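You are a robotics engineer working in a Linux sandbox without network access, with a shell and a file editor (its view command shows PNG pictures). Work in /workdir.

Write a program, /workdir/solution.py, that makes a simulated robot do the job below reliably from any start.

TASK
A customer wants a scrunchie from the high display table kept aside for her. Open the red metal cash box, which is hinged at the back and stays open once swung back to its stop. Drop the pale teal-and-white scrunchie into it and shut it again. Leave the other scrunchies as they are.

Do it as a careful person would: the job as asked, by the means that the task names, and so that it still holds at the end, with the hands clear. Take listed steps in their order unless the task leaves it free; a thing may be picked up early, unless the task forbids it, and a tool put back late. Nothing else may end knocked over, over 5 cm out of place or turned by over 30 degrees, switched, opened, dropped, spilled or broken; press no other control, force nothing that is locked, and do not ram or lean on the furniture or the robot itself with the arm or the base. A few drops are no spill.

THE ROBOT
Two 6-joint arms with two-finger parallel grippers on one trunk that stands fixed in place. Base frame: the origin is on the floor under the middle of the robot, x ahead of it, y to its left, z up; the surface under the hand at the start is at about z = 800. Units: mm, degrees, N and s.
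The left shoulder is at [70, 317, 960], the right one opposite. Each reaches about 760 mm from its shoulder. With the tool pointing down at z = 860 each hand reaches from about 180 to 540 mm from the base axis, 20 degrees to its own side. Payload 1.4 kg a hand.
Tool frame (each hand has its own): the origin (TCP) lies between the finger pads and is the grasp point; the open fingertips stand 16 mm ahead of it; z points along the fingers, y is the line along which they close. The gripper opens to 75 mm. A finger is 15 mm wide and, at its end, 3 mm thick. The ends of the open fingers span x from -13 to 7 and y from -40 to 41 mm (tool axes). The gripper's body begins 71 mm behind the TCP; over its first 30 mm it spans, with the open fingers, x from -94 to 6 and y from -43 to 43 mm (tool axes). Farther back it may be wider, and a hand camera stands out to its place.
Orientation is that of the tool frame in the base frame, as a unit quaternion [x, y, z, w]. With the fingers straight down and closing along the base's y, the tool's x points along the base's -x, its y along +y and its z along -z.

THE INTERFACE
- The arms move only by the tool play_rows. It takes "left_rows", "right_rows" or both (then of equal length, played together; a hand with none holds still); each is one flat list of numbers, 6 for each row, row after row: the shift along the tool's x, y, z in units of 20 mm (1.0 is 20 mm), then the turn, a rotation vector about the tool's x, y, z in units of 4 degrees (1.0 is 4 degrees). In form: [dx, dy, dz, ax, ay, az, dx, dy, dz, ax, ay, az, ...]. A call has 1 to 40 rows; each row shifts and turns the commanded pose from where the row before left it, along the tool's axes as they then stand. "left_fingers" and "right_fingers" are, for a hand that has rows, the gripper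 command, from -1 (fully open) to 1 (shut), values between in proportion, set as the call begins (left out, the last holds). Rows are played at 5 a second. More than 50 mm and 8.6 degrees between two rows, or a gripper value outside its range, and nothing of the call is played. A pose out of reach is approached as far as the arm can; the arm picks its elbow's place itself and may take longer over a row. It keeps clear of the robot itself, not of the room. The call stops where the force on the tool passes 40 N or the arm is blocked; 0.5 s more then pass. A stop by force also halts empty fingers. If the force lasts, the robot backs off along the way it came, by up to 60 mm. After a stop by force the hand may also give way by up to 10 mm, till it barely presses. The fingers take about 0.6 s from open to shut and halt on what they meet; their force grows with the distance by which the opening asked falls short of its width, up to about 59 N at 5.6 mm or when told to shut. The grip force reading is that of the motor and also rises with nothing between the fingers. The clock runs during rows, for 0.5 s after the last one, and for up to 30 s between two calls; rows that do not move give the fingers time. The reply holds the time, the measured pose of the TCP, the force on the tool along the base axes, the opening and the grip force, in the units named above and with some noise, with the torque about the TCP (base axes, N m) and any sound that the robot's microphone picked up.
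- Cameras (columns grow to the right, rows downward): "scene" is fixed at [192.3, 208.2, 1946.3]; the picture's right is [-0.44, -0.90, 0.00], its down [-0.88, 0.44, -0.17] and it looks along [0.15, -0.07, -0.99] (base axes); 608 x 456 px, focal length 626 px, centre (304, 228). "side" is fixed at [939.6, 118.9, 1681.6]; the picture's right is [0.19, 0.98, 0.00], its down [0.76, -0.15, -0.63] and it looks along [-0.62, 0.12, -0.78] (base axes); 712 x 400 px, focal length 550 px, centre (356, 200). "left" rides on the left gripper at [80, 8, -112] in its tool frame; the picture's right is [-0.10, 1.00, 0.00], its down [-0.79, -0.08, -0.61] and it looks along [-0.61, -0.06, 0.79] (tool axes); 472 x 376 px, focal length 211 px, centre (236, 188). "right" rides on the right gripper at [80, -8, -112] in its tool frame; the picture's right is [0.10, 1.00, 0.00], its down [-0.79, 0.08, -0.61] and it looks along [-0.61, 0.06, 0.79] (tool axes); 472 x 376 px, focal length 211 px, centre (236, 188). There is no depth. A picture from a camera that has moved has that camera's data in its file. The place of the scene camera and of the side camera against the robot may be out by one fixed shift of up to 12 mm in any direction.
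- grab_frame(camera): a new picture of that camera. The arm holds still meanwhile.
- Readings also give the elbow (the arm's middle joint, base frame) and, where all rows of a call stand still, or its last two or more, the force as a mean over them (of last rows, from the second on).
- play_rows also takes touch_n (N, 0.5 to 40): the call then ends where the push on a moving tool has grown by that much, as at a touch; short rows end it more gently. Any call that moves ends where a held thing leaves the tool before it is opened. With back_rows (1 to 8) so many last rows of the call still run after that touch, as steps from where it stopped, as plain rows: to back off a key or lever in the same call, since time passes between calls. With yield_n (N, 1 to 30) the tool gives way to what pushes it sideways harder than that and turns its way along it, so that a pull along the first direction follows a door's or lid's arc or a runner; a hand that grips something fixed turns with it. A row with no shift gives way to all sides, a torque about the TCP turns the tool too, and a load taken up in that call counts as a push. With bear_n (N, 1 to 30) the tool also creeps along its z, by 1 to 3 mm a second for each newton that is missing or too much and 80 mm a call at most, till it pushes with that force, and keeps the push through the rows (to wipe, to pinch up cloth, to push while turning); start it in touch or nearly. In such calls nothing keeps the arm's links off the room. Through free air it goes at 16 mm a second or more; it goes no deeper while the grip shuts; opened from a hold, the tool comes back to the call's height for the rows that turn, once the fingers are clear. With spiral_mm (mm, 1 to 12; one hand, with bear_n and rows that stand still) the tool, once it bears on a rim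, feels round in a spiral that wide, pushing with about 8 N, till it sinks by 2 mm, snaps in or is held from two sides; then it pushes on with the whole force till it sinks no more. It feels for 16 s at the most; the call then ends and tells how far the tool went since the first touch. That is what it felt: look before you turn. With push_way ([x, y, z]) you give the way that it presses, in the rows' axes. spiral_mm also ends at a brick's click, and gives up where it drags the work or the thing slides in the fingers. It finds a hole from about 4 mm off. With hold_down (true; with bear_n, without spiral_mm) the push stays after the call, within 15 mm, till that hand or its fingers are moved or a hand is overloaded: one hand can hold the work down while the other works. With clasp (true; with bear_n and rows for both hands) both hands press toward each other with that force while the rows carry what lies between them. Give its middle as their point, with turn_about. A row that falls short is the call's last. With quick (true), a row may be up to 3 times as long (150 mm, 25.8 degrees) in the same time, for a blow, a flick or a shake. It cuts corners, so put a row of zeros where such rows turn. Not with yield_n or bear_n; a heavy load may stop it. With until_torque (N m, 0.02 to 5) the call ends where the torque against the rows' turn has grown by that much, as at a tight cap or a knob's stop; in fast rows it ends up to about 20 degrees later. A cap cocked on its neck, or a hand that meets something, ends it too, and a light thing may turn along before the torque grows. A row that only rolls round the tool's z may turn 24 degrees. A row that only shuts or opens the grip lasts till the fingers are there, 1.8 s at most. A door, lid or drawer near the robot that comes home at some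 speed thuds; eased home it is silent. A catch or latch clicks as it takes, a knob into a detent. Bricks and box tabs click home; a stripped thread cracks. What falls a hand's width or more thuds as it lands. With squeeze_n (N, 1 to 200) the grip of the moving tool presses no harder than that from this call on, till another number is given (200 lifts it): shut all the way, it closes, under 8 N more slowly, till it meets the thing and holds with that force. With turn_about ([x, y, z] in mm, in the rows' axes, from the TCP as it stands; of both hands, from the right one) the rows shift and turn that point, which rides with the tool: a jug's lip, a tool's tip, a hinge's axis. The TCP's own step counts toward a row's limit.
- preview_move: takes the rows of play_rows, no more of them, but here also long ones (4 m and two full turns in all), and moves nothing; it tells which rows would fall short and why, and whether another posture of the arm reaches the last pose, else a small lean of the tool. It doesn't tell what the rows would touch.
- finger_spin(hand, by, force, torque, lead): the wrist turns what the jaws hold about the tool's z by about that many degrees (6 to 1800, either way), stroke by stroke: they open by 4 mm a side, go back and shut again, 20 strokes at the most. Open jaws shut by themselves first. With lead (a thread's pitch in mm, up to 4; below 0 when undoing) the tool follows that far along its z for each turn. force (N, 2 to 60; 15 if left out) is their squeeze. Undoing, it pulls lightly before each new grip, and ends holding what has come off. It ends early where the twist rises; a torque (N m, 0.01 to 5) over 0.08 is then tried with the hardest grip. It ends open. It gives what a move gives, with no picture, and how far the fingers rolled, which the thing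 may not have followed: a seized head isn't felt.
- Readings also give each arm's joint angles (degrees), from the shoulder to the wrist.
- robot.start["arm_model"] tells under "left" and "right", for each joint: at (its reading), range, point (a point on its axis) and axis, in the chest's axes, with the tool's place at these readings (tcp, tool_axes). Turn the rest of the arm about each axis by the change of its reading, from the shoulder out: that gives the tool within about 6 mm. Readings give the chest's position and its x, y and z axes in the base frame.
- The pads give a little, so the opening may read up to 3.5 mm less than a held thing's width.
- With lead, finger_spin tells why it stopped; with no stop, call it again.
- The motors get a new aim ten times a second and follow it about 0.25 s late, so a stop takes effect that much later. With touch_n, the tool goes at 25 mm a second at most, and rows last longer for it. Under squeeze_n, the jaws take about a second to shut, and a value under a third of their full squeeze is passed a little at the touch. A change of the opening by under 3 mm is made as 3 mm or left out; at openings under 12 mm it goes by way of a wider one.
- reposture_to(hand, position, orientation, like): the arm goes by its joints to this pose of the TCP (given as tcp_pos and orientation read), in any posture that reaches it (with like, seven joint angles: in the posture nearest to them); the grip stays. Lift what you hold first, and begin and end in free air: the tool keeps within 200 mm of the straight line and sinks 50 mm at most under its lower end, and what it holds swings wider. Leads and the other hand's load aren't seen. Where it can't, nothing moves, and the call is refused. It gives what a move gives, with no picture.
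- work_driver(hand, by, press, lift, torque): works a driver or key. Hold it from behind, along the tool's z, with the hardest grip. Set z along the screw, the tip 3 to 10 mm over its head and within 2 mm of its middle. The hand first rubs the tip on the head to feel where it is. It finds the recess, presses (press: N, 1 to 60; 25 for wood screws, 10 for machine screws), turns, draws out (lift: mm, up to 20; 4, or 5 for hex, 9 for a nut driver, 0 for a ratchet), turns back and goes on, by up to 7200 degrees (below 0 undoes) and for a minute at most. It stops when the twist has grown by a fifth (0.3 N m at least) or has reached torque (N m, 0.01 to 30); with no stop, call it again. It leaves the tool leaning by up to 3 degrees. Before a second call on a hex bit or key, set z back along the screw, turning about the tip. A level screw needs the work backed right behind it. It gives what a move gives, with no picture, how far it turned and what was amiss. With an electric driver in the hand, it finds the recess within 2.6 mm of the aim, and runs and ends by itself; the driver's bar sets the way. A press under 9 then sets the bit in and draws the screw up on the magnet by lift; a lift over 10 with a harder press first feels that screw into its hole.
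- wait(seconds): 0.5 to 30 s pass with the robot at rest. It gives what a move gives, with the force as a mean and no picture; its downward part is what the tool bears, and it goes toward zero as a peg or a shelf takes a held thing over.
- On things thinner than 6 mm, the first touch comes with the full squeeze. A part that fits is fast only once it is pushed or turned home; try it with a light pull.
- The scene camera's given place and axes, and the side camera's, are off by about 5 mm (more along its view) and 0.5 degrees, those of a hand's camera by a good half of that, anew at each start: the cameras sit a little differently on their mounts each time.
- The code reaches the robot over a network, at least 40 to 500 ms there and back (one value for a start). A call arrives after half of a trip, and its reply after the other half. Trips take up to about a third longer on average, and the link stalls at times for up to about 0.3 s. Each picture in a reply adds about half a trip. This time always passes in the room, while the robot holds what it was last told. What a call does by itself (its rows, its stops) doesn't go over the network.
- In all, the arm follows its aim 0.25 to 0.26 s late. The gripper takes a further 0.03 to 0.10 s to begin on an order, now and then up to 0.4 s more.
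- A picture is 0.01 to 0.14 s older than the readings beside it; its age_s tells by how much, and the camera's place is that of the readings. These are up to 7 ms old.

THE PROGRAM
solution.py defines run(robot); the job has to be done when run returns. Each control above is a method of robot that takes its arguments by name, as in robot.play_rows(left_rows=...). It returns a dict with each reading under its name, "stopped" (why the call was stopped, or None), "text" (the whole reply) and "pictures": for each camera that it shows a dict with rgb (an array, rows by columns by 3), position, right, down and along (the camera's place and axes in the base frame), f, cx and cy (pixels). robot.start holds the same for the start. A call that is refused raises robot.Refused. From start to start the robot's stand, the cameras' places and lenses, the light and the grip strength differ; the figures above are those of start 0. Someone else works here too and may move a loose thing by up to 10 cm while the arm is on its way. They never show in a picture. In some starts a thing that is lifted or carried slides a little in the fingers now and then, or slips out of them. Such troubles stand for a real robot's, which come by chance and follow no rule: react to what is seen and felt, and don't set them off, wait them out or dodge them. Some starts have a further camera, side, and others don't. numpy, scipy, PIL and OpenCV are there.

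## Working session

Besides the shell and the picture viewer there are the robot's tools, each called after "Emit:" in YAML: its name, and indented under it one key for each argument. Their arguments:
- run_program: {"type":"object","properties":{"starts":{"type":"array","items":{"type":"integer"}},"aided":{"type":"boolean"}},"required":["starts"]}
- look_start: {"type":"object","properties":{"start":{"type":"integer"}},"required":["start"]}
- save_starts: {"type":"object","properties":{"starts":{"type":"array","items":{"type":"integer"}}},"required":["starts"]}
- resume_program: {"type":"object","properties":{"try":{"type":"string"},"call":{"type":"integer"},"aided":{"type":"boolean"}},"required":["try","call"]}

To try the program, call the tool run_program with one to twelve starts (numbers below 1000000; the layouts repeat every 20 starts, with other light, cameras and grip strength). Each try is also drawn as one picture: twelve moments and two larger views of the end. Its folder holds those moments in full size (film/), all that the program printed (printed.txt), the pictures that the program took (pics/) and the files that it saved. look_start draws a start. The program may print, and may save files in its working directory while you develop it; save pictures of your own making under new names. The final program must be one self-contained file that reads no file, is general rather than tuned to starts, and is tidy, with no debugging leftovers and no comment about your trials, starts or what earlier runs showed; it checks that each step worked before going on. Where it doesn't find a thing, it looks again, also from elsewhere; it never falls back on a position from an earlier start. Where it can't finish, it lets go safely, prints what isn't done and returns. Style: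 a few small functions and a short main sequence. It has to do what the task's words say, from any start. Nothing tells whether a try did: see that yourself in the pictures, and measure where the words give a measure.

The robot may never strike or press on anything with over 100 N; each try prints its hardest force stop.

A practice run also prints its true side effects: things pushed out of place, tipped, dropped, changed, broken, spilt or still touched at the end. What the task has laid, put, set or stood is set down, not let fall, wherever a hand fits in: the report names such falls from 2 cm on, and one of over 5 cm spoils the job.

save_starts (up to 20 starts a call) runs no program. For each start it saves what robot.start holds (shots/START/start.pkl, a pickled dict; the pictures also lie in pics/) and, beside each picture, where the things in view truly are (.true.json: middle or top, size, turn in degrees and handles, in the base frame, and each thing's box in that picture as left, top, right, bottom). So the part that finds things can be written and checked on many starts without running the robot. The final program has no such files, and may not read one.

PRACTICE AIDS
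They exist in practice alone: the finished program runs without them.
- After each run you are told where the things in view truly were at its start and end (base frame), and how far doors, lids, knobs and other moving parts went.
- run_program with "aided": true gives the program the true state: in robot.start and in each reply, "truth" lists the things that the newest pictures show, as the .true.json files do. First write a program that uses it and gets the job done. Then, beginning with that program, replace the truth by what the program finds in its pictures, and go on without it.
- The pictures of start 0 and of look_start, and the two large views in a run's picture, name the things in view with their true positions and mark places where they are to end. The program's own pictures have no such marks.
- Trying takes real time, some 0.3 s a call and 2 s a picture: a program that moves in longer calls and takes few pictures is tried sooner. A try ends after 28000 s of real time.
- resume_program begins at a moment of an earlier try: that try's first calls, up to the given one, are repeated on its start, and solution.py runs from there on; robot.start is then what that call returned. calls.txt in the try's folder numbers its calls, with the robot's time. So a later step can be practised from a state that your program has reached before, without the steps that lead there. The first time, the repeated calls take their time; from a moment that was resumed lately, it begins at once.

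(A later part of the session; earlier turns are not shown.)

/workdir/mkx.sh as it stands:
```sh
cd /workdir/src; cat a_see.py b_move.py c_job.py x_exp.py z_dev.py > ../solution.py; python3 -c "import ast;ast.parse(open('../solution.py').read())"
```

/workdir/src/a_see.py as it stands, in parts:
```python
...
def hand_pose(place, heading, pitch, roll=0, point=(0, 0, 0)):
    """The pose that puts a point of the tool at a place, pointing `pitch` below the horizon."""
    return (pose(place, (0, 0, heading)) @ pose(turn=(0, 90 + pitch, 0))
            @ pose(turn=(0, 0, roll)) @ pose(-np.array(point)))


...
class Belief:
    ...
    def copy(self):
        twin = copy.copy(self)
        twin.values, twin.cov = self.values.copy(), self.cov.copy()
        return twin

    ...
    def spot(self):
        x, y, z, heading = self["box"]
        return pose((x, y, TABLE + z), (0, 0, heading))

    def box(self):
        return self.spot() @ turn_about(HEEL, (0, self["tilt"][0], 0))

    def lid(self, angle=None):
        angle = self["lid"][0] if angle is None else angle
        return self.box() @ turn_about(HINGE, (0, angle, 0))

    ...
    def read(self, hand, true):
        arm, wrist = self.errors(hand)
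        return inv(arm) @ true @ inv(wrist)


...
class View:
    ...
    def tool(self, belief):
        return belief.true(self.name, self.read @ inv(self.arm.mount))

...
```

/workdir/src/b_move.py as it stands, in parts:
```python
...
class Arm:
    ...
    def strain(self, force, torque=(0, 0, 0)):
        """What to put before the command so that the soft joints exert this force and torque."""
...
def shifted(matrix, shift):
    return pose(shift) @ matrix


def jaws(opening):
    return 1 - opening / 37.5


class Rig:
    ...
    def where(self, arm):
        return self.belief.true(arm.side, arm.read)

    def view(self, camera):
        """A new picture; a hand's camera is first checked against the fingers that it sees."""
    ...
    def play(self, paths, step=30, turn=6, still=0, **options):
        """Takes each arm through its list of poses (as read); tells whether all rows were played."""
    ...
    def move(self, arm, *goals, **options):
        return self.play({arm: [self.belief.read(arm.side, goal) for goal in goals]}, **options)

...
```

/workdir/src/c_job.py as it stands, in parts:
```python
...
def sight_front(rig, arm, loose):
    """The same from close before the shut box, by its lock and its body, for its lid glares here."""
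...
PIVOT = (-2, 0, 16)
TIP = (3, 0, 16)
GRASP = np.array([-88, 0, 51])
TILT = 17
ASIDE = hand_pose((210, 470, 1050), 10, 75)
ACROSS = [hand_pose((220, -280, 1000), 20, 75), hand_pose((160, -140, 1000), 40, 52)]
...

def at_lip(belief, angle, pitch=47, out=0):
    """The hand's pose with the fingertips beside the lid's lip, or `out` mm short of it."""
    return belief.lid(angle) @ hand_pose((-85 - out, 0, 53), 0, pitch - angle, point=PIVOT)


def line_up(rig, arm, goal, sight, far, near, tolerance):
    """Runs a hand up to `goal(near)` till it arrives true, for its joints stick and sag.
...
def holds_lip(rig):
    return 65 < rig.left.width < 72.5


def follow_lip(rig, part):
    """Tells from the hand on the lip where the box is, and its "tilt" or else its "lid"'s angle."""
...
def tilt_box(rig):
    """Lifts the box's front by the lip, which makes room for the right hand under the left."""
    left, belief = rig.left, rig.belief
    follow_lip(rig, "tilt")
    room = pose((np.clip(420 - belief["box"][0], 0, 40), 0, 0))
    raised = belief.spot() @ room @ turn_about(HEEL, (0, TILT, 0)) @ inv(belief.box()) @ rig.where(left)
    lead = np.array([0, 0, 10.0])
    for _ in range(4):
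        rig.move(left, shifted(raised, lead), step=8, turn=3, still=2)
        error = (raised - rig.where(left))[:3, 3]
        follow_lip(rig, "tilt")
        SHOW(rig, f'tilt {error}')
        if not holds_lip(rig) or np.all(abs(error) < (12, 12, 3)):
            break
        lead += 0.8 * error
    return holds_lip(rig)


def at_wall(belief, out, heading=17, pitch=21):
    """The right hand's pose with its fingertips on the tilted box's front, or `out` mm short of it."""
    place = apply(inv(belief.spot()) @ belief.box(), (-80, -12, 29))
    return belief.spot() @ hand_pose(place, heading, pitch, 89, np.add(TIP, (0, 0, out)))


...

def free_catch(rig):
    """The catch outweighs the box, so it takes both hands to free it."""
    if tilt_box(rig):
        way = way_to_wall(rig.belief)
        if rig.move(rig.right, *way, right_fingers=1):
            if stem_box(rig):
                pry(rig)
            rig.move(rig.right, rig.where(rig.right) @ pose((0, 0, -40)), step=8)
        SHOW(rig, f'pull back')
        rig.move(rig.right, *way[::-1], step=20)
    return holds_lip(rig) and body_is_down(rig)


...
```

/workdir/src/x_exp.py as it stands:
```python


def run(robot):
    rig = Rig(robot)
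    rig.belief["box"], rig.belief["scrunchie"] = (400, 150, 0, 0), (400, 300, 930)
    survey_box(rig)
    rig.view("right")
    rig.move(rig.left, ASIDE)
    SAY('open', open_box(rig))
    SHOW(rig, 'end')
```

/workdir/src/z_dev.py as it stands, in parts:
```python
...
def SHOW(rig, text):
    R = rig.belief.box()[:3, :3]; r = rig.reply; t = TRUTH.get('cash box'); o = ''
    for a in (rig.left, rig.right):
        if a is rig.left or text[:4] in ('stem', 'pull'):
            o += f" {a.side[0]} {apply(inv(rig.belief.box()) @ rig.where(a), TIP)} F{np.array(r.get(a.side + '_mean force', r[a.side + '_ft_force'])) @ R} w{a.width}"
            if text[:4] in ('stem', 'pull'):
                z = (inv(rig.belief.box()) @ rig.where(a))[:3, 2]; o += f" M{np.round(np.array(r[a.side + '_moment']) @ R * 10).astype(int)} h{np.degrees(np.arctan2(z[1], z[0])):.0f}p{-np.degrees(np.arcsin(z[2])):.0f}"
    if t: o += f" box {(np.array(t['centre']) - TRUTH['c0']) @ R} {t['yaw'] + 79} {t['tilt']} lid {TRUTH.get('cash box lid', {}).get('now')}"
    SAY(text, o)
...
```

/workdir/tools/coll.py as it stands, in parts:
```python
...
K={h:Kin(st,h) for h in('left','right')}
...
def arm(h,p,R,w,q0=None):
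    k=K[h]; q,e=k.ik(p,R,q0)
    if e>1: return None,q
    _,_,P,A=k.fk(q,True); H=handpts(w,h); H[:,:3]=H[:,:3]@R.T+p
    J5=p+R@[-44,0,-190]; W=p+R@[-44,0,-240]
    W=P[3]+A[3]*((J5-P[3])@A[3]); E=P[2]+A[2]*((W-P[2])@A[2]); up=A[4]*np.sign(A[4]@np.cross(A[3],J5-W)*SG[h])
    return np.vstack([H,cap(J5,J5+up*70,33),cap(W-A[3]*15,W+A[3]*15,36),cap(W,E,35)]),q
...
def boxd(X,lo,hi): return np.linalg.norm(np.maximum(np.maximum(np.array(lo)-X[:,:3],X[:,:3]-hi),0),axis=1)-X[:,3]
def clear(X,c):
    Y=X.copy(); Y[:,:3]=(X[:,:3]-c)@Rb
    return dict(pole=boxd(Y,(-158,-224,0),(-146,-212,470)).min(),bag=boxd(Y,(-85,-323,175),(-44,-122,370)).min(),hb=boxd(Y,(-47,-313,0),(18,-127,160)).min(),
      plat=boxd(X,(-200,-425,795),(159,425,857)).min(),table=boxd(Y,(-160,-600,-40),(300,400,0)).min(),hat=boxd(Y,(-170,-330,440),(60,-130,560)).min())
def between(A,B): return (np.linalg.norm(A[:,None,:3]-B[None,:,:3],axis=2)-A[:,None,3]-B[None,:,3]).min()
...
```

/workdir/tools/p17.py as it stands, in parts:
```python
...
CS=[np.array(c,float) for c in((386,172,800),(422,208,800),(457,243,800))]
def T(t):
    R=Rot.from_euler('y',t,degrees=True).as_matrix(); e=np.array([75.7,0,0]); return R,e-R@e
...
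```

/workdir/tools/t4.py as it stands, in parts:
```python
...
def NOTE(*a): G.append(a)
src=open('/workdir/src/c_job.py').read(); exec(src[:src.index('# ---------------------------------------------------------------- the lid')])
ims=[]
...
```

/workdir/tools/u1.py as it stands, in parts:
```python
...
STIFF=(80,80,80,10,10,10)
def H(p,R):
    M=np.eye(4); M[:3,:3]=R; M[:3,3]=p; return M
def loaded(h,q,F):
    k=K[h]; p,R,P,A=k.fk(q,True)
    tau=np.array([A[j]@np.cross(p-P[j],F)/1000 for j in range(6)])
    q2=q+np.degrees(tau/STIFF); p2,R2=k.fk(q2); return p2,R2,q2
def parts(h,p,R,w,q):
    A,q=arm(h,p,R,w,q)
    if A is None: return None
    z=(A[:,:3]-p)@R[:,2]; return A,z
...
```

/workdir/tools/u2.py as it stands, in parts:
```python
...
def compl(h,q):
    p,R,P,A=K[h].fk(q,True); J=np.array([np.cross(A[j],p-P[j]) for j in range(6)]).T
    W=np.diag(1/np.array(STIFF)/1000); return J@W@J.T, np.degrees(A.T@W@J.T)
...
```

```bash
cd /workdir && for r in 027_start1 028_start2 031_start1 033_start1; do echo == $r; grep -E '^(pull|  !)' runs/$r/out.txt | cut -c1-215 | tail -9; done; cat tools/coll.py tools/p17.py | head -80; python3 -c "import mujoco" 2>&1 | tail -1; nproc
```

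```text
== 027_start1
pull 5  l [-102.4   -5.1   54.6] F[ 6.5  0.1 -7.2] w69.8 M[-1  2  0] h-0p52 r [-72.1 -14.6  -9.9] F[-4.3 -0.6  0. ] w0.0 M[ 1 -1  0] h14p13 box [-5.3  2.4 18.3] -1.0 15 lid 0.1
pull 8  l [-105.3   -5.2   54.6] F[ 6.8  0.9 -9.6] w69.8 M[-1  2  0] h-0p53 r [-69.2 -20.2 -13.4] F[-6.7 -0.8  1.4] w0.0 M[ 0 -1 -1] h13p14 box [-7.6  1.8 18.9] 0.0 15 lid 0.1
  ! 31 stopped in row 5 (left hand): the arm was blocked (arm near the other arm); the commanded pose is no
pull 11  l [-104.6   -5.    52.2] F[ 1.1 -0.4 -2.8] w69.8 M[2 0 0] h0p53 r [-72.7 -16.4 -14.6] F[-0.1 -0.4 -0.1] w0.0 M[ 1 -1  0] h14p14 box [-8.4  2.  17.7] 0.0 14 lid 0.1
pull end  l [-105.9   -4.7   53.6] F[ 0.7  0.3 -9.2] w69.8 M[-1  1 -1] h0p53 r [-72.7 -16.5 -14.7] F[-1.6 -0.6  0.1] w0.0 M[0 0 0] h14p14 box [-9.3  2.2 17.5] 0.0 15 lid 0.1
pull back  l [-106.3   -4.6   53.5] F[ 0.6  1.2 -7.8] w69.8 M[ 0 -1 -1] h0p54 r [-100.4  -30.2  -14.3] F[ 4.   4.6 -3.1] w0.0 M[-1  1  0] h13p15 box [-9.3  2.2 17.5] 0.0 15 lid 0.1
== 028_start2
  ! 8 left hand OOR: row 2 (row 2: the arm would meet the robot's body; short by 15.0 mm and 3.0 degrees)
== 031_start1
  ! 7 right hand OOR: row 5 (row 5: the arm would meet the robot's body; short by 5.0 mm and 1.0 degrees)
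  ! 10 right hand OOR: row 7 (row 7: the arm would meet the robot's body; short by 8.0 mm and 0.0 degrees)
  ! 24 right hand OOR: row 1 (row 1: the arm would meet the robot's body; short by 8.0 mm and 2.0 degrees)
  ! 61 stopped in row 4 (right hand): the force on the tool passed its limit at 42 N (the readings are from
  ! 65 right hand OOR: row 3 (row 3: the arm would meet the robot's body; short by 3.0 mm and 1.0 degrees)
  ! 69 right hand OOR: row 4 (row 4: the arm would meet the robot's body; short by 5.0 mm and 1.0 degrees)
== 033_start1
pull back  l [-92.    0.   47.8] F[-0.9  0.8 -6.9] w69.8 M[-1  0  1] h0p51 r [-175.1  -54.1   51. ] F[ 1.9  2.8 -0.2] w0.0 M[0 0 1] h22p17 box [ 2.5  2.  17.1] -2.0 12 lid 0.1
from common import *
from kin import *
from scipy.spatial import cKDTree
np.set_printoptions(precision=0,suppress=True,linewidth=200)
st=load(0); Rb=Rot.from_euler('z',11,degrees=True).as_matrix()
K={h:Kin(st,h) for h in('left','right')}
def cap(a,b,r,n=None):
    a,b=np.array(a,float),np.array(b,float); n=n or max(2,int(np.linalg.norm(b-a)/max(r/2,5)))
    return np.c_[np.linspace(a,b,n),np.full(n,r)]
def handpts(w,h):
    P=[]
    for z,x0,x1,t in((14,-6,7,3),(0,-20,7,4),(-15,-34,7,7),(-36,-56,7,15),(-53,-74,7,23),(-68,-91,7,30)):
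        for s in(1,-1):
            for y in (w/2+2,w/2+t-2): P.append(cap((x0+2,s*y,z),(x1-2,s*y,z),2))
    for y in(-35,-12,12,35): P.append(cap((-86,y,-79),(-2,y,-79),8))
    if w<20: P+=[cap((-86,y,-64),(2,y,-64),4) for y in(-39,39)]
    P+=[cap((-44,0,-110),(-44,0,-180),31),cap((-14,0,-122),(80,0,-122),6),np.array([[86,8 if h=='left' else -8,-120,16]])]
    return np.vstack(P)
def arm(h,p,R,w,q0=None):
    k=K[h]; q,e=k.ik(p,R,q0)
    if e>1: return None,q
    _,_,P,A=k.fk(q,True); H=handpts(w,h); H[:,:3]=H[:,:3]@R.T+p
    J5=p+R@[-44,0,-190]; W=p+R@[-44,0,-240]
    W=P[3]+A[3]*((J5-P[3])@A[3]); E=P[2]+A[2]*((W-P[2])@A[2]); up=A[4]*np.sign(A[4]@np.cross(A[3],J5-W)*SG[h])
    return np.vstack([H,cap(J5,J5+up*70,33),cap(W-A[3]*15,W+A[3]*15,36),cap(W,E,35)]),q
SG={'left':1,'right':1}
for h in K:
    k=K[h]; p,R=np.array(st[h+'_tcp_pos']),tool(0,90,0); _,q=arm(h,p,R,75); _,_,P,A=k.fk(q,True); J5=p+R@[-44,0,-190]; W=P[3]+A[3]*((J5-P[3])@A[3])
    out=np.r_[(p-P[0])[:2],0]; up=A[4]*np.sign(A[4]@np.cross(A[3],J5-W)); SG[h]=np.sign(up@out)
def boxd(X,lo,hi): return np.linalg.norm(np.maximum(np.maximum(np.array(lo)-X[:,:3],X[:,:3]-hi),0),axis=1)-X[:,3]
def clear(X,c):
    Y=X.copy(); Y[:,:3]=(X[:,:3]-c)@Rb
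    return dict(pole=boxd(Y,(-158,-224,0),(-146,-212,470)).min(),bag=boxd(Y,(-85,-323,175),(-44,-122,370)).min(),hb=boxd(Y,(-47,-313,0),(18,-127,160)).min(),
      plat=boxd(X,(-200,-425,795),(159,425,857)).min(),table=boxd(Y,(-160,-600,-40),(300,400,0)).min(),hat=boxd(Y,(-170,-330,440),(60,-130,560)).min())
def between(A,B): return (np.linalg.norm(A[:,None,:3]-B[None,:,:3],axis=2)-A[:,None,3]-B[None,:,3]).min()
PLAT=880
if __name__=='__main__':
    res={}
    for c in((386,172,800),(457,243,800)):
        c=np.array(c,float); R=tool(11,52,0); LA,q=arm('left',c+Rb@[-83,0,57]-R@[-2,0,16],R,66); print(q,{k:round(v) for k,v in clear(LA,c).items()})
        for l in(-20,-45,-70,-95):
          for hd in(10,20,30,40):
            q=None
            for ph in(25,32,40,50):
              for roll in(-90,-45,0,45,90):
                R=tool(11+hd,ph,roll); A,q=arm('right',c+Rb@[-80,l,20]-R@[3,0,16],R,0,q)
                key=(l,hd,ph,roll)
                if A is None: res.setdefault(key,[]).append(dict(ik=-99)); q=None; continue
                d=clear(A,c); d['left']=between(A,LA); d['table']+=15
                Y=A.copy(); Y[:,:3]=(A[:,:3]-c)@Rb; d['lid']=boxd(Y,(-83,-125,50),(83,125,82)).min()+20
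                res.setdefault(key,[]).append(d)
    sc=sorted(((min(min(d.values()) for d in v),k,v) for k,v in res.items()),key=lambda t:-t[0])
    for s,k,v in sc[:22]: print(round(s),k,{n:round(min(d[n] for d in v)) for n in v[0]})
from coll import *
from functools import lru_cache
CS=[np.array(c,float) for c in((386,172,800),(422,208,800),(457,243,800))]
def T(t):
    R=Rot.from_euler('y',t,degrees=True).as_matrix(); e=np.array([75.7,0,0]); return R,e-R@e
@lru_cache(None)
def leftpts(i,t,lp=49):
    Q,o=T(t); R=tool(11,lp+t,0); return arm('left',CS[i]+Rb@(Q@[-89,0,51]+o)-R@[-2,0,16],R,69)[0]
def ev(t,x,l,z,hd,ph,roll,lay=(0,2)):
    out=[]; Q,o=T(t)
    for i in lay:
        c,LA=CS[i],leftpts(i,round(t,1))
        R=tool(11+hd,ph,roll); p=c+Rb@(Q@[x,l,z]+o)-R@[3,0,16]; A,q=arm('right',p,R,0,np.array([55,44,110,-40,96,11+roll*.9]))
        if A is None: return None
        far=(A[:,:3]-p)@R[:,2]<-30
        d=clear(A,c); d['table']=clear(A[far],c)['table']; d['left']=between(A,LA)
        Y=A.copy(); Y[:,:3]=((A[:,:3]-c)@Rb-o)@Q
        d['box']=boxd(Y[far],(-84,-125,0),(83,125,82)).min(); del d['hat']
        d['trunk']=(np.hypot(A[:,0],A[:,1])-A[:,3]-30).min()
        d['lim']=np.minimum(q-K['right'].rng[:,0],K['right'].rng[:,1]-q).min()
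        out.append(d)
    return {n:round(min(d[n] for d in out)) for n in out[0]}
def path(W,n=4):
    W=np.array(W,float)
    for a,b in zip(W,W[1:]):
        r=[ev(*(a+(b-a)*t)) for t in np.linspace(0,1,n)]
        print(b,{n:round(min(d[n] for d in r)) for n in r[0]} if all(r) else r)
2
```

```bash
cd /workdir && for r in 024_start1 024_start4 025_start1 026_start1 026_start6 021_start2 020_start12; do echo == $r; cat runs/$r/out.txt runs/$r/printed.txt 2>/dev/null | grep -E '^(pull|  !)'  | cut -c1-200 | tail -6; done; sed -n '/^def at_wall/,/^def body_is_down/p' src/c_job_v3.py
```

```text
== 024_start1
pull 4 3.1  l [-100.     9.4   56.9] F[ 11.5   4.1 -17.5] w69.8 r [-84.8 -70.4  12.1] F[-15.3  -7.8   9. ] w0.0 box [-6.  20.2  4. ] 4.0 2 lid 0.1
pull 5 3.5  l [-100.5   11.9   60.4] F[ 13.9   5.  -19.5] w69.8 r [-83.2 -68.   14.1] F[-16.9  -8.7   9.4] w0.0 box [-7.  26.4  7. ] 5.0 3 lid 0.1
pull 6 4.3  l [-101.1   14.1   64.9] F[ 13.5   8.7 -20.8] w69.8 r [-81.9 -64.6  16.1] F[-17.6  -8.6  11.2] w0.0 box [-8.2 31.6 10. ] 7.0 4 lid 0.1
pull 7 4.3  l [-101.7   16.    69.3] F[ 16.9   8.2 -21.7] w69.8 r [-80.2 -62.5  18.8] F[-20.   -9.7  12.5] w0.0 box [-9.4 36.9 13. ] 9.0 5 lid 0.1
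pull 8 4.8  l [-101.8   17.6   74.3] F[ 17.6  10.5 -22.3] w69.8 r [-78.9 -59.6  21.8] F[-22.  -10.9  13.5] w0.0 box [-11.6  42.3  16. ] 11.0 7 lid 0.1
pull 9 5.2  l [-102.4   18.9   79.7] F[ 18.4  12.7 -24. ] w69.8 r [-77.6 -57.   24.9] F[-24.9 -12.1  15.3] w0.0 box [-13.   46.6  19. ] 12.0 8 lid 0.1
== 024_start4
pull 4 1.1  l [-97.3  11.2  58. ] F[ 12.1   4.9 -16.2] w69.4 r [-83.5 -72.2  10.7] F[-15.   -6.7   7.9] w0.0 box [-1.8 21.8  1. ] 4.0 0 lid 0.1
pull 5 2.9  l [-98.5  12.4  61. ] F[ 12.9   4.7 -18.8] w69.4 r [-81.9 -69.9  12.6] F[-15.7  -7.    9.6] w0.0 box [-3.9 26.3  2. ] 5.0 1 lid 0.1
pull 6 3.9  l [-98.8  14.   65. ] F[ 15.6   7.5 -20.1] w69.4 r [-80.3 -67.5  14.9] F[-18.   -8.4  11.5] w0.0 box [-4.  31.4  5. ] 7.0 2 lid 0.1
pull 7 4.4  l [-98.9  15.4  69.5] F[ 18.    8.  -22.9] w69.4 r [-78.3 -65.   17.6] F[-20.9 -10.   12.6] w0.0 box [-5.1 35.7  7. ] 8.0 3 lid 0.1
pull 8 4.0  l [-99.   16.2  73.6] F[ 20.6   9.6 -22.9] w69.4 r [-76.6 -62.7  20.4] F[-22.7 -10.4  14.1] w0.0 box [-6.3 40.  10. ] 10.0 5 lid 0.1
pull 9 5.0  l [-99.   17.2  78.8] F[ 21.4  12.4 -23.4] w69.4 r [-74.8 -60.3  24. ] F[-25.7 -11.4  15.2] w0.0 box [-7.5 44.3 14. ] 12.0 6 lid 0.1
== 025_start1
pull 15  l [-87.3  -4.7  53.6] F[  9.1   1.2 -10.4] w69.8 M[3 4 7] h-2p52 r [-77.3 -72.8  -2.2] F[-12.5  -1.6   9. ] w0.0 M[ 2 -1  1] h35p22 box [8.4 1.7 2. ] 0.0 1 lid 0.1
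pull 18  l [-83.9  -6.6  57.3] F[ 12.5  -0.9 -12.6] w69.8 M[3 3 9] h-2p51 r [-73.4 -75.4  -2.3] F[-14.1  -1.3  10.8] w0.0 M[ 2 -1  1] h34p22 box [11.2  0.2  4. ] 1.0 2 lid 0.2
pull 21  l [-82.9  -7.7  57.9] F[ 14.4   0.3 -14.4] w69.8 M[2 4 8] h-3p50 r [-71.5 -76.1  -2.7] F[-15.8  -1.2  12.4] w0.0 M[ 2 -1  1] h33p22 box [12.2  0.1  4. ] 1.0 3 lid 0.2
  ! 23 stopped in row 3 (left hand): the held thing left the tool; the commanded pose is now the measured o
pull 24  l [-106.6  -32.2   65.9] F[-0.7  0.5  0.7] w0.0 M[0 0 0] h-16p54 r [ -25.5 -121.6    1.6] F[0.4 0.6 0.3] w0.0 M[1 0 0] h20p19 box [38.6  0.8  1. ] 12.0 0 lid -0.0
pull end  l [-82.9  -2.4  94.2] F[ 0.4  0.5 -3. ] w0.0 M[ 0  0 -1] h-1p51 r [ -25.4 -121.9    1.6] F[-0.6 -0.   0. ] w0.0 M[1 0 0] h20p19 box [38.6  0.8  1. ] 12.0 0 lid -0.0
== 026_start1
pull 12  l [-85.1  -0.8  51.6] F[ 7.6  0.9 -5.4] w69.8 M[0 1 4] h0p47 r [-84.9 -51.7  -0.8] F[-12.5  -3.9  12.7] w0.0 M[-1 -6 -3] h36p20 box [8.5 2.6 1. ] -1.0 0 lid 0.1
pull 15  l [-85.3  -1.2  52.4] F[ 9.1  0.4 -5.5] w69.8 M[0 1 5] h0p47 r [-84.3 -51.9  -1.7] F[-12.7  -2.5  14.3] w0.0 M[-1 -5 -2] h36p20 box [9.5 2.5 1. ] -1.0 0 lid 0.1
  ! 32 stopped in row 3 (right hand): the arm was blocked (hand on something outside); the commanded pose i
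pull 18  l [-85.2   0.3  51.1] F[ 2.4 -2.  -3.6] w69.8 M[2 0 3] h1p47 r [-86.  -46.7   3.5] F[-3.3 -1.5  0.9] w0.0 M[ 1 -2 -1] h37p19 box [8.5 2.6 1. ] -1.0 0 lid -0.0
  ! 33 stopped in row 4 (left hand): the held thing left the tool; the commanded pose is now the measured o
pull end  l [-82.   -2.4 101.6] F[-0.4  0.1 -0.2] w0.0 M[0 0 0] h-1p46 r [-93.1 -40.7   3.2] F[-0.   0.4  0.5] w0.0 M[0 0 0] h38p19 box [1.  5.9 1. ] 1.0 0 lid -0.0
== 026_start6
pull 15  l [-86.3   3.4  50.9] F[ 9.3  1.5 -8.5] w69.6 M[-1  0  7] h2p47 r [-88.5 -52.6  -4. ] F[-13.   -2.5  16.6] w0.0 M[-2 -6 -4] h36p20 box [8.  8.5 1. ] 3.0 0 lid 0.1
pull 18  l [-87.5   2.8  51.6] F[11.4  2.  -8.6] w69.8 M[-1  0  8] h1p47 r [-88.7 -53.7  -5.5] F[-16.9  -3.1  19.2] w0.0 M[ 0 -7 -4] h36p20 box [8.  8.5 1. ] 3.0 0 lid 0.1
pull 21  l [-89.9   2.3  53. ] F[ 12.9   0.6 -16.2] w69.8 M[-1  0  8] h1p47 r [-88.7 -54.7  -6.6] F[-20.1  -5.4  21.4] w0.0 M[ 1 -8 -5] h36p21 box [6.2 9.9 2. ] 4.0 1 lid 0.1
  ! 36 stopped in row 3 (right hand): the force on the tool passed its limit at 40 N (the readings are from
pull 24  l [-97.2 -12.8  63.5] F[-1.   0.8  0.5] w0.0 M[0 0 1] h-5p48 r [-72.6 -55.5   2.7] F[ 1.5  0.5 -1.1] w0.0 M[1 0 0] h34p18 box [22.6  0.2  1. ] 13.0 0 lid -0.0
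pull end  l [-87.8  -1.6  94.1] F[ 0.8  0.1 -2.4] w0.0 M[-1  0  0] h-1p47 r [-73.3 -57.    0.1] F[-0.4 -1.   0.1] w0.0 M[1 0 0] h34p19 box [22.6  0.2  1. ] 13.0 0 lid -0.0
== 021_start2
  ! 48 stops so far: 1, the hardest at 40 N
  ! 49 left hand out of reach, approached as far as the arm can: row 4 (row 4: joint 4 at its end (1 is at the should
  ! 49 stops so far: 1, the hardest at 40 N
  ! 50 stops so far: 1, the hardest at 40 N
  ! 52 stops so far: 1, the hardest at 40 N
  ! 55 stops so far: 1, the hardest at 40 N
== 020_start12
  ! 42 left hand would fall short: row 1, 2 (row 1: the arm can't take that pose from this posture; short by 45.0 mm and 2.0 degrees; no clear posture reaches the last pose from here; it does with the
  ! 43 left hand would fall short: row 1 (row 1: the arm can't take that pose from this posture; short by 29.0 mm and 1.0 degrees; another posture of the arm reaches the last pose)
  ! 44 left hand would fall short: row 1 (row 1: the arm can't take that pose from this posture; short by 13.0 mm and 0.0 degrees; another posture of the arm reaches the last pose)
  ! 46 stopped in row 40 (left hand): the held thing left the tool; the commanded pose is now the measured one
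  ! 81 heard: click
  ! 81 stopped in row 8 (left hand): the held thing left the tool; the commanded pose is now the measured one
```

```bash
cd /workdir/tools && cat > u7.py <<'E'
from u1 import *
from u2 import compl
np.set_printoptions(precision=1,suppress=True,linewidth=220)
CS2=[CS[0]+Rb@[34,0,0],CS[1],CS[2]]
@lru_cache(None)
def left2(i,t,lp,P):
    Q,o=T(t); R=tool(11,lp+t,0); p=CS2[i]+Rb@(Q@[-87.5,0,50]+o)-R@[-2,0,16]; A,q=arm('left',p,R,69)
    if A is None: return None
    p2,R2,q2=loaded('left',q,Rb@Q@[-P,0,(5+0.6*P)*(P>0)]); r=parts('left',p2,R2,69,q2)
    return (H(p2,R2),*r,q) if r else None
def right2(i,t,y,z,hd,ph,roll,P,post,lat=0):
    Q,o=T(t); R=tool(11+hd,ph,roll); c=CS2[i]+Rb@(Q@[-78,y,z]+o)
    up=np.sign(R[2,1]); w=(c[2]-801)/abs(R[2,1]) if post else 0
    p=c-R@[3,up*w/2,16]
    A,q=arm('right',p,R,w,np.array([55,44,110,-40,96,11+roll*.9]))
    if A is None: return None
    F=Rb@(Q@[P,lat*P,-0.42*P]+[0,0,-2*post*(P>0)])
    k=K['right']; p_,R_,Pj,Aj=k.fk(q,True)
    tau=np.array([Aj[j]@np.cross(c-Pj[j],F)/1000 for j in range(6)])
    q2=q+np.degrees(tau/STIFF); p2,R2=k.fk(q2); r=parts('right',p2,R2,w,q2)
    return (H(p2,R2),*r,q2,w,tau) if r else None
def ev3(t,y,z,hd,ph,roll,post=1,lp=47,lay=(0,2),Ps=(0,13,26),lat=0):
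    out=[]
    for i in lay:
        c=CS2[i]; d={'guard':99,'cplat':99,'lim':99}
        for P in Ps:
            l,r=left2(i,t,lp,P),right2(i,t,y,z,hd,ph,roll,P,post,lat)
            if l is None or r is None: return None
            d['guard']=min(d['guard'],between(l[1][l[2]<-60],r[1][r[2]<-100]))
            d['cplat']=min(d['cplat'],clear(r[1],c)['plat'],clear(l[1],c)['plat'])
            d['lim']=min(d['lim'],np.minimum(r[3]-K['right'].rng[:,0],K['right'].rng[:,1]-r[3]).min())
            if P==0:
                A=r[1]; far=r[2]<-45; e=clear(A,c); d.update(pole=e['pole'],bag=e['bag'],table=clear(A[far],c)['table'],hands=between(A,l[1]),w=r[4]); r0=r[0]; l0=l[0]
            d['wind']=np.linalg.norm((r[0]-r0)[:3,3]); d['windL']=np.linalg.norm((l[0]-l0)[:3,3])
            d['ang']=np.degrees(Rot.from_matrix(r[0][:3,:3]@r0[:3,:3].T).magnitude())
        out.append(d)
    return {n:round((max if n in('wind','windL','ang','w') else min)(d[n] for d in out)) for n in out[0]}
if __name__=='__main__':
    for i in (0,2):
        for t,lp in((0,47),(10,47),(10,55),(17,47)):
            l=left2(i,t,lp,0); X=Rb@T(t)[0]; print(i,t,lp,(X.T@compl('left',l[3])[0]@X).round(1).tolist())
    for v in ((17,-12,25,17,21,89,0),(17,-12,20,17,29,89,1),(12,-12,20,17,29,89,1),(12,-12,20,17,26,89,1),(8,-12,20,17,26,89,1),(8,-12,20,22,26,89,1),(8,-12,20,22,30,89,1),(4,-12,20,22,26,89,1),(4,-20,20,26,28,89,1),(8,-12,20,17,26,89,1,55),(4,-12,20,17,26,89,1,60)):
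        print(v,ev3(*v))
E
python3 u7.py
```

```text
0 0 47 [[4.0, -1.3, 2.8], [-1.3, 6.3, -2.1], [2.8, -2.1, 3.0]]
0 10 47 [[4.0, -1.2, 2.8], [-1.2, 5.9, -2.0], [2.8, -2.0, 3.7]]
0 10 55 [[4.8, -1.3, 2.6], [-1.3, 5.8, -1.7], [2.6, -1.7, 3.1]]
0 17 47 [[4.1, -1.0, 2.6], [-1.0, 5.7, -1.8], [2.6, -1.8, 3.9]]
2 0 47 [[4.9, -1.4, 3.7], [-1.4, 5.3, -1.8], [3.7, -1.8, 3.7]]
2 10 47 [[4.6, -1.0, 3.5], [-1.0, 5.1, -1.5], [3.5, -1.5, 4.3]]
2 10 55 [[5.4, -1.1, 3.1], [-1.1, 5.0, -1.3], [3.1, -1.3, 3.5]]
2 17 47 [[4.5, -0.8, 3.1], [-0.8, 5.0, -1.3], [3.1, -1.3, 4.5]]
(17, -12, 25, 17, 21, 89, 0) {'guard': 40, 'cplat': 46, 'lim': 15, 'pole': 71, 'bag': 38, 'table': 57, 'hands': 11, 'w': 0, 'wind': 185, 'windL': 56, 'ang': 32}
(17, -12, 20, 17, 29, 89, 1) {'guard': 44, 'cplat': 31, 'lim': 10, 'pole': 72, 'bag': 44, 'table': 14, 'hands': 11, 'w': 72, 'wind': 198, 'windL': 56, 'ang': 34}
(12, -12, 20, 17, 29, 89, 1) {'guard': 38, 'cplat': 27, 'lim': 10, 'pole': 73, 'bag': 57, 'table': 14, 'hands': 9, 'w': 58, 'wind': 175, 'windL': 52, 'ang': 29}
(12, -12, 20, 17, 26, 89, 1) {'guard': 46, 'cplat': 22, 'lim': 11, 'pole': 73, 'bag': 61, 'table': 10, 'hands': 10, 'w': 56, 'wind': 180, 'windL': 52, 'ang': 31}
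(8, -12, 20, 17, 26, 89, 1) {'guard': 26, 'cplat': 19, 'lim': 11, 'pole': 74, 'bag': 72, 'table': 10, 'hands': 9, 'w': 45, 'wind': 164, 'windL': 51, 'ang': 28}
(8, -12, 20, 22, 26, 89, 1) {'guard': 29, 'cplat': 19, 'lim': 15, 'pole': 67, 'bag': 69, 'table': 10, 'hands': 8, 'w': 45, 'wind': 170, 'windL': 51, 'ang': 30}
(8, -12, 20, 22, 30, 89, 1) {'guard': 21, 'cplat': 25, 'lim': 13, 'pole': 63, 'bag': 65, 'table': 15, 'hands': 4, 'w': 46, 'wind': 164, 'windL': 51, 'ang': 28}
(4, -12, 20, 22, 26, 89, 1) {'guard': 14, 'cplat': 16, 'lim': 15, 'pole': 67, 'bag': 80, 'table': 10, 'hands': 5, 'w': 33, 'wind': 157, 'windL': 53, 'ang': 28}
(4, -20, 20, 26, 28, 89, 1) {'guard': 10, 'cplat': 21, 'lim': 18, 'pole': 53, 'bag': 77, 'table': 13, 'hands': 5, 'w': 34, 'wind': 156, 'windL': 53, 'ang': 28}
(8, -12, 20, 17, 26, 89, 1, 55) {'guard': 34, 'cplat': 19, 'lim': 11, 'pole': 74, 'bag': 72, 'table': 10, 'hands': 9, 'w': 45, 'wind': 164, 'windL': 80, 'ang': 28}
(4, -12, 20, 17, 26, 89, 1, 60) {'guard': 23, 'cplat': 17, 'lim': 11, 'pole': 75, 'bag': 83, 'table': 10, 'hands': 8, 'w': 33, 'wind': 150, 'windL': 99, 'ang': 25}
```

```bash
cd /workdir/tools && cat > u8.py <<'E'
from u7 import *
import sys,time
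rng=np.random.default_rng(int(sys.argv[1])); post=1
def cost(v):
    t,y,z,hd,ph,roll,lp=v
    r=ev3(round(t),y,20,hd,ph,roll,post,round(lp),Ps=(0,26))
    if r is None: return 1e9,r
    pen=sum(max(0,m-r[n]) for n,m in dict(guard=21,cplat=10,lim=6,pole=25,bag=25,table=8,hands=5).items())+max(0,r['w']-72)+max(0,r['windL']-95)*.3+max(0,abs(y)-16)*.5+max(0,-t)*5
    return r['wind']+4*pen,r
v=np.array([[10,-12,20,17,30,89,55],[6,-14,20,10,28,60,60]][int(sys.argv[1])%2],float); c,r=cost(v); t0=time.time()
while time.time()-t0<200:
    u=v+rng.normal(size=7)*[2,3,0,4,2,8,2]*rng.choice([.5,1]); d,s=cost(u)
    if d<c: v,c,r=u,d,s; print(v,c,r,flush=True)
E
(timeout 260 python3 u8.py 0 | tail -3) & (timeout 260 python3 u8.py 1 | tail -3); wait
```

```text
[  2.1 -17.   20.   18.7  32.   89.2  58.7] 143.39181890408943 {'guard': 23, 'cplat': 25, 'lim': 9, 'pole': 68, 'bag': 78, 'table': 18, 'hands': 5, 'w': 29, 'wind': 139, 'windL': 97, 'ang': 24}
[  2.1 -14.8  20.   20.2  30.3  89.9  57.9] 143.0 {'guard': 24, 'cplat': 23, 'lim': 10, 'pole': 67, 'bag': 80, 'table': 16, 'hands': 5, 'w': 28, 'wind': 143, 'windL': 94, 'ang': 25}
[  1.8 -14.7  20.   18.6  30.1  88.9  57.2] 141.0 {'guard': 21, 'cplat': 22, 'lim': 10, 'pole': 70, 'bag': 80, 'table': 15, 'hands': 5, 'w': 28, 'wind': 141, 'windL': 90, 'ang': 24}
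[  0.6 -15.2  20.   16.5  25.2  83.6  57.3] 141.0 {'guard': 21, 'cplat': 14, 'lim': 17, 'pole': 70, 'bag': 82, 'table': 9, 'hands': 6, 'w': 24, 'wind': 141, 'windL': 91, 'ang': 24}
[  0.2 -14.2  20.   17.2  24.8  82.4  56.3] 140.0 {'guard': 21, 'cplat': 13, 'lim': 19, 'pole': 70, 'bag': 82, 'table': 9, 'hands': 5, 'w': 21, 'wind': 140, 'windL': 89, 'ang': 24}
[  0.3 -16.4  20.   15.9  24.4  83.7  57.8] 139.93740726252676 {'guard': 21, 'cplat': 14, 'lim': 17, 'pole': 70, 'bag': 85, 'table': 8, 'hands': 6, 'w': 21, 'wind': 138, 'windL': 96, 'ang': 24}
```

```bash
cd /workdir/tools && cat > u9.py <<'E'
from u7 import *
def who(t,y,z,hd,ph,roll,lp,i=2):
    l,r=left2(i,t,lp,0),right2(i,t,y,z,hd,ph,roll,0,1); A,B=r[1],l[1]
    D=np.linalg.norm(A[:,None,:3]-B[None,:,:3],axis=2)-A[:,None,3]-B[None,:,3]; a,b=np.unravel_index(D.argmin(),D.shape)
    return round(D.min()),(A[a,:3]-r[0][:3,3])@r[0][:3,:3],(B[b,:3]-l[0][:3,3])@l[0][:3,:3], r[0][:3,0]@Rb
if __name__=='__main__':
  for y,hd,ph,roll,lp in((-12,17,27,88,55),(-6,17,27,88,55),(-6,12,27,88,55),(-12,17,24,85,55),(0,12,25,88,55)):
    for t,z in((0,34),(4,34),(7,15),(11,15)):
        print((y,hd,ph,roll,lp),t,z,ev3(t,y,z,hd,ph,roll,1,lp,Ps=(0,13) if z>30 else (0,26)),*who(t,y,z,hd,ph,roll,lp))
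E
python3 u9.py | cut -c1-260
```

```text
(-12, 17, 27, 88, 55) 0 34 {'guard': 14, 'cplat': 15, 'lim': 11, 'pole': 74, 'bag': 77, 'table': 12, 'hands': -2, 'w': 37, 'wind': 77, 'windL': 32, 'ang': 13} -2 [-12.7  31.5 -36. ] [  5.  -39.5 -15. ] [-0.3  1.  -0. ]
(-12, 17, 27, 88, 55) 4 34 {'guard': 22, 'cplat': 18, 'lim': 11, 'pole': 73, 'bag': 66, 'table': 12, 'hands': 1, 'w': 49, 'wind': 85, 'windL': 31, 'ang': 14} 1 [-13.5  26.5 -15. ] [  5.  -35.5  14. ] [-0.3  1.  -0. ]
(-12, 17, 27, 88, 55) 7 15 {'guard': 30, 'cplat': 18, 'lim': 12, 'pole': 74, 'bag': 77, 'table': 12, 'hands': 13, 'w': 37, 'wind': 157, 'windL': 80, 'ang': 27} 13 [-19.7  23.3 -15. ] [  5.  -36.5  14. ] [-0.3  1.  -0. ]
(-12, 17, 27, 88, 55) 11 15 {'guard': 45, 'cplat': 21, 'lim': 12, 'pole': 73, 'bag': 66, 'table': 12, 'hands': 14, 'w': 48, 'wind': 173, 'windL': 80, 'ang': 29} 14 [-19.7  29.2 -15. ] [  5.  -36.5  14. ] [-0.3  1.  -0. ]
(-6, 17, 27, 88, 55) 0 34 {'guard': 14, 'cplat': 14, 'lim': 11, 'pole': 80, 'bag': 78, 'table': 12, 'hands': -2, 'w': 37, 'wind': 79, 'windL': 32, 'ang': 13} -2 [-18.6  31.5 -36. ] [  5.  -36.5 -15. ] [-0.3  1.  -0. ]
(-6, 17, 27, 88, 55) 4 34 {'guard': 17, 'cplat': 17, 'lim': 11, 'pole': 79, 'bag': 67, 'table': 12, 'hands': 0, 'w': 49, 'wind': 86, 'windL': 31, 'ang': 14} 0 [-19.7  26.5 -15. ] [  5.  -35.5  14. ] [-0.3  1.  -0. ]
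(-6, 17, 27, 88, 55) 7 15 {'guard': 27, 'cplat': 17, 'lim': 11, 'pole': 80, 'bag': 77, 'table': 12, 'hands': 12, 'w': 37, 'wind': 160, 'windL': 80, 'ang': 27} 12 [-25.8  23.3 -15. ] [  5.  -36.5  14. ] [-0.3  1.  -0. ]
(-6, 17, 27, 88, 55) 11 15 {'guard': 38, 'cplat': 20, 'lim': 11, 'pole': 79, 'bag': 67, 'table': 12, 'hands': 13, 'w': 48, 'wind': 175, 'windL': 80, 'ang': 29} 13 [-25.8  29.2 -15. ] [  5.  -36.5  14. ] [-0.3  1.  -0. ]
(-6, 12, 27, 88, 55) 0 34 {'guard': 11, 'cplat': 16, 'lim': 6, 'pole': 87, 'bag': 81, 'table': 12, 'hands': -2, 'w': 37, 'wind': 75, 'windL': 32, 'ang': 12} -2 [-24.5  31.5 -36. ] [  5.  -39.5 -15. ] [-0.2  1.  -0. ]
(-6, 12, 27, 88, 55) 4 34 {'guard': 14, 'cplat': 18, 'lim': 6, 'pole': 86, 'bag': 71, 'table': 12, 'hands': 1, 'w': 49, 'wind': 82, 'windL': 31, 'ang': 13} 1 [-24.5  37.5 -36. ] [  5.  -39.5 -15. ] [-0.2  1.  -0. ]
(-6, 12, 27, 88, 55) 7 15 {'guard': 17, 'cplat': 18, 'lim': 6, 'pole': 87, 'bag': 81, 'table': 12, 'hands': 12, 'w': 37, 'wind': 152, 'windL': 80, 'ang': 24} 12 [-25.8  23.3 -15. ] [  5.  -36.5  14. ] [-0.2  1.  -0. ]
(-6, 12, 27, 88, 55) 11 15 {'guard': 21, 'cplat': 21, 'lim': 7, 'pole': 86, 'bag': 70, 'table': 12, 'hands': 14, 'w': 48, 'wind': 167, 'windL': 80, 'ang': 27} 14 [-25.8  29.2 -15. ] [  5.  -36.5  14. ] [-0.2  1.  -0. ]
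(-12, 17, 24, 85, 55) 0 34 {'guard': 22, 'cplat': 11, 'lim': 16, 'pole': 72, 'bag': 77, 'table': 8, 'hands': 0, 'w': 36, 'wind': 79, 'windL': 32, 'ang': 13} 0 [-12.7  31.1 -36. ] [  5.  -39.5 -15. ] [-0.3  0.9 -0.1]
(-12, 17, 24, 85, 55) 4 34 {'guard': 27, 'cplat': 12, 'lim': 16, 'pole': 71, 'bag': 66, 'table': 8, 'hands': 2, 'w': 48, 'wind': 87, 'windL': 31, 'ang': 15} 2 [-13.5  26.  -15. ] [  5.  -35.5  14. ] [-0.3  0.9 -0.1]
(-12, 17, 24, 85, 55) 7 15 {'guard': 37, 'cplat': 14, 'lim': 16, 'pole': 72, 'bag': 76, 'table': 8, 'hands': 13, 'w': 36, 'wind': 162, 'windL': 80, 'ang': 28} 13 [-19.7  22.9 -15. ] [  5.  -36.5  14. ] [-0.3  0.9 -0.1]
(-12, 17, 24, 85, 55) 11 15 {'guard': 49, 'cplat': 15, 'lim': 17, 'pole': 71, 'bag': 66, 'table': 8, 'hands': 15, 'w': 47, 'wind': 178, 'windL': 80, 'ang': 31} 15 [-19.7  28.7 -15. ] [  5.  -36.5  14. ] [-0.3  0.9 -0.1]
(0, 12, 25, 88, 55) 0 34 {'guard': 9, 'cplat': 12, 'lim': 7, 'pole': 93, 'bag': 85, 'table': 9, 'hands': -1, 'w': 36, 'wind': 77, 'windL': 32, 'ang': 12} -1 [-30.4  31.2 -36. ] [  5.  -39.5 -15. ] [-0.2  1.  -0. ]
(0, 12, 25, 88, 55) 4 34 {'guard': 15, 'cplat': 15, 'lim': 7, 'pole': 92, 'bag': 75, 'table': 10, 'hands': 1, 'w': 48, 'wind': 84, 'windL': 31, 'ang': 14} 1 [-32.   26.1 -15. ] [  5.  -36.5  14. ] [-0.2  1.  -0. ]
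(0, 12, 25, 88, 55) 7 15 {'guard': 17, 'cplat': 15, 'lim': 7, 'pole': 93, 'bag': 85, 'table': 9, 'hands': 13, 'w': 36, 'wind': 157, 'windL': 80, 'ang': 25} 13 [-32.  23. -15.] [  5.  -36.5  14. ] [-0.2  1.  -0. ]
(0, 12, 25, 88, 55) 11 15 {'guard': 18, 'cplat': 17, 'lim': 7, 'pole': 92, 'bag': 74, 'table': 9, 'hands': 14, 'w': 48, 'wind': 173, 'windL': 80, 'ang': 28} 14 [-32.   28.8 -15. ] [  5.  -36.5  14. ] [-0.2  1.  -0. ]
```

```bash
cd /workdir/tools && cat > u10.py <<'E'
from u7 import *
from scipy.spatial.transform import Slerp
def P_(i,x,y,z,hd,ph,roll,pt):
    R=tool(11+hd,ph,roll); return CS2[i]+Rb@[x,y,z]-R@np.array(pt,float),R
def wall(i,out,hd=17,ph=25,roll=86,w=41,y=-10): return P_(i,-78,y,38,hd,ph,roll,(0,w/2,16+out))
def chk(i,W,t=4,lp=55,w=41,n=5,verbose=True):
    l=left2(i,t,lp,0); q=np.array([55,44,110,-40,96,11.]); res=[]
    for (p0,R0),(p1,R1) in zip(W,W[1:]):
        S=Slerp([0,1],Rot.from_matrix([R0,R1])); rs=[]
        for s in np.linspace(0,1,n):
            p,R=p0+(p1-p0)*s,S(s).as_matrix(); r=parts('right',p,R,w,q)
            A,q2=arm('right',p,R,w,q)
            if A is None: rs.append(dict(ik=-1)); continue
            q=q2; z=(A[:,:3]-p)@R[:,2]; e=clear(A,CS2[i])
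            Y=A.copy(); Y[:,:3]=(A[:,:3]-CS2[i])@Rb
            rs.append(dict(guard=between(l[1][l[2]<-60],A[z<-100]),hands=between(A,l[1]),plat=e['plat'],pole=e['pole'],bag=e['bag'],table=clear(A[z<-45],CS2[i])['table'],box=boxd(Y[z<-30],(-84,-125,0),(83,125,92)).min(),trunk=(np.hypot(A[:,0],A[:,1])-A[:,3]-30).min(),lim=np.minimum(q-K['right'].rng[:,0],K['right'].rng[:,1]-q).min()))
        res.append({k:round(min(d.get(k,-99) for d in rs)) for k in rs[0]})
    return res
if __name__=='__main__':
    T0=(3,0,16)
    for i in (0,2):
        for W in ([P_(i,-205,-150,140,32,45,0,T0),P_(i,-170,-65,120,33,38,20,T0),wall(i,75,22,26),wall(i,50),wall(i,22),wall(i,0)],
                  [P_(i,-205,-150,140,32,45,0,T0),P_(i,-165,-75,85,33,38,20,T0),P_(i,-135,-45,55,28,30,70,T0),wall(i,45,22),wall(i,22),wall(i,0)]):
            for r in chk(i,W): print(r)
            print()
E
python3 u10.py
```

```text
{'guard': 72, 'hands': 24, 'plat': 67, 'pole': 27, 'bag': 60, 'table': 154, 'box': 113, 'trunk': 92, 'lim': 44}
{'guard': 47, 'hands': 22, 'plat': 27, 'pole': 39, 'bag': 60, 'table': 58, 'box': 73, 'trunk': 71, 'lim': 14}
{'guard': 34, 'hands': 23, 'plat': 12, 'pole': 63, 'bag': 84, 'table': 41, 'box': 58, 'trunk': 64, 'lim': 11}
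{'guard': 30, 'hands': 10, 'plat': 2, 'pole': 72, 'bag': 75, 'table': 22, 'box': 34, 'trunk': 64, 'lim': 11}
{'guard': 30, 'hands': 3, 'plat': 2, 'pole': 73, 'bag': 74, 'table': 9, 'box': 15, 'trunk': 81, 'lim': 13}

{'guard': 76, 'hands': 33, 'plat': 32, 'pole': 27, 'bag': 55, 'table': 119, 'box': 86, 'trunk': 100, 'lim': 42}
{'guard': 57, 'hands': 14, 'plat': 17, 'pole': 34, 'bag': 47, 'table': 65, 'box': 55, 'trunk': 94, 'lim': 36}
{'guard': 36, 'hands': 17, 'plat': 10, 'pole': 36, 'bag': 47, 'table': 33, 'box': 47, 'trunk': 82, 'lim': 16}
{'guard': 30, 'hands': 10, 'plat': 2, 'pole': 60, 'bag': 74, 'table': 22, 'box': 34, 'trunk': 81, 'lim': 13}
{'guard': 30, 'hands': 3, 'plat': 2, 'pole': 73, 'bag': 74, 'table': 9, 'box': 15, 'trunk': 81, 'lim': 13}

{'guard': 67, 'hands': 26, 'plat': 69, 'pole': 27, 'bag': 60, 'table': 154, 'box': 113, 'trunk': 112, 'lim': 59}
{'guard': 47, 'hands': 22, 'plat': 27, 'pole': 39, 'bag': 60, 'table': 58, 'box': 73, 'trunk': 91, 'lim': 15}
{'guard': 34, 'hands': 23, 'plat': 20, 'pole': 63, 'bag': 84, 'table': 41, 'box': 58, 'trunk': 89, 'lim': 12}
{'guard': 30, 'hands': 10, 'plat': 20, 'pole': 72, 'bag': 75, 'table': 22, 'box': 34, 'trunk': 89, 'lim': 12}
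{'guard': 30, 'hands': 3, 'plat': 32, 'pole': 73, 'bag': 74, 'table': 9, 'box': 15, 'trunk': 99, 'lim': 14}

{'guard': 70, 'hands': 33, 'plat': 37, 'pole': 27, 'bag': 55, 'table': 119, 'box': 86, 'trunk': 112, 'lim': 59}
{'guard': 57, 'hands': 14, 'plat': 21, 'pole': 34, 'bag': 47, 'table': 65, 'box': 55, 'trunk': 119, 'lim': 36}
{'guard': 36, 'hands': 17, 'plat': 22, 'pole': 36, 'bag': 47, 'table': 33, 'box': 47, 'trunk': 104, 'lim': 17}
{'guard': 30, 'hands': 10, 'plat': 22, 'pole': 60, 'bag': 74, 'table': 22, 'box': 34, 'trunk': 99, 'lim': 14}
{'guard': 30, 'hands': 3, 'plat': 32, 'pole': 73, 'bag': 74, 'table': 9, 'box': 15, 'trunk': 99, 'lim': 14}
```

```bash
cd /workdir && cp src/c_job.py src/c_job_v5.py && python3 - <<'E'
import re
s=open('src/c_job.py').read()
s=s.replace("TILT = 17\n","TILT = 4\nSTAND = 41\n")
s=s.replace('''def at_lip(belief, angle, pitch=47, out=0):
    """The hand's pose with the fingertips beside the lid's lip, or `out` mm short of it."""
    return belief.lid(angle) @ hand_pose((-85 - out, 0, 53), 0, pitch - angle, point=PIVOT)''','''def at_lip(belief, angle, pitch=51, out=0):
    """The hand's pose with the fingertips beside the lid's lip, or `out` mm short of it."""
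    return belief.lid(angle) @ hand_pose((-85 - out, 0, 53), 0, pitch - angle, point=PIVOT)''')
s=s.replace('np.clip(420 - belief["box"][0], 0, 40)','np.clip(440 - belief["box"][0], 0, 55)')
a=s.index('def at_wall('); b=s.index('def free_catch(')
s=s[:a]+'''def at_wall(belief, out, heading=18):
    """The right hand's pose with one fingertip on the table and one on the box, or `out` mm short."""
    return belief.spot() @ hand_pose((-78, -10, 38), heading, 26, 88, (0, STAND / 2, 16 + out))


def way_to_wall(belief):
    """The right hand's way there, close to the trunk and clear of the displays."""
    return ACROSS + [belief.spot() @ hand_pose((-205, -150, 140), 32, 45, 0, TIP),
                     belief.spot() @ hand_pose((-170, -65, 120), 33, 38, 20, TIP), at_wall(belief, 75, 22)]


def stem_box(rig):
    """Sets the right hand against the box's front, under the lip."""
    def goal(out):
        return at_wall(rig.belief, out)

    def sight():
        return sight_front(rig, rig.right, (0, 0, 0, 0))

    right = rig.right
    follow_lip(rig, "tilt")
    SHOW(rig, 'stem0')
    lead = line_up(rig, right, goal, sight, 50, 22, (10, 5, 3)) if sight() else None
    SHOW(rig, 'stem1')
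    if lead is None:
        return False
    rig.move(right, shifted(goal(0), lead - (0, 0, 6)), step=5, still=1)
    SHOW(rig, 'stem2')
    rig.play({right: [right.strain(rig.belief.spot()[:3, :3] @ (5, 0, -4)) @ right.aim]}, step=8, still=1)
    SHOW(rig, 'stem3')
    return True


def pry(rig):
    """Tugs the lip up ever harder, while the right hand holds the box down by friction."""
    left, right, axes = rig.left, rig.right, rig.belief.box()[:3, :3]
    calm, height = {left: left.aim, right: right.read}, left.read[2, 3]
    rig.clicked = False
    rig.view('left'); rig.view('right')
    held, lift = 5, 0.6
    for peak in range(8, 33, 2):
        pushes = [*range(held + 2, peak, 3), peak, peak + 0.1, peak + 0.2, *range(peak - 3, 13, -3)]
        held = min(int(pushes[-1]), peak)
        loads = {left: [(-push, 0, lift * push) for push in pushes],
                 right: [(push, 0, -2 - 0.42 * push) for push in pushes]}
        done = rig.play({arm: [arm.strain(axes @ load) @ calm[arm] for load in loads[arm]] for arm in calm},
                        step=20, turn=4)
        rise = left.read[2, 3] - height
        SHOW(rig, f'pull {peak} {lift:.2f} {rise:.1f}')
        if rig.clicked or not done or not holds_lip(rig) or rise > 22:
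            break
        lift += 0.3 * (0.6 * (peak - 6) - rise) / peak
    rig.view('left'); rig.view('right')
    rig.play({left: [calm[left]], right: [calm[right]]}, step=10, still=1)
    SHOW(rig, f'pull end')


'''+s[b:]
s=s.replace("rig.move(rig.right, *way, right_fingers=1)","rig.move(rig.right, *way, right_fingers=jaws(STAND))")
open('src/c_job.py','w').write(s)
z=open('src/z_dev.py').read()
z=z.replace("@ rig.where(a), TIP)} F","@ rig.where(a), TIP if a is rig.left else (0, a.width / 2, 16))} F")
open('src/z_dev.py','w').write(z)
E
sh mkx.sh
```

```text
(no output)
```

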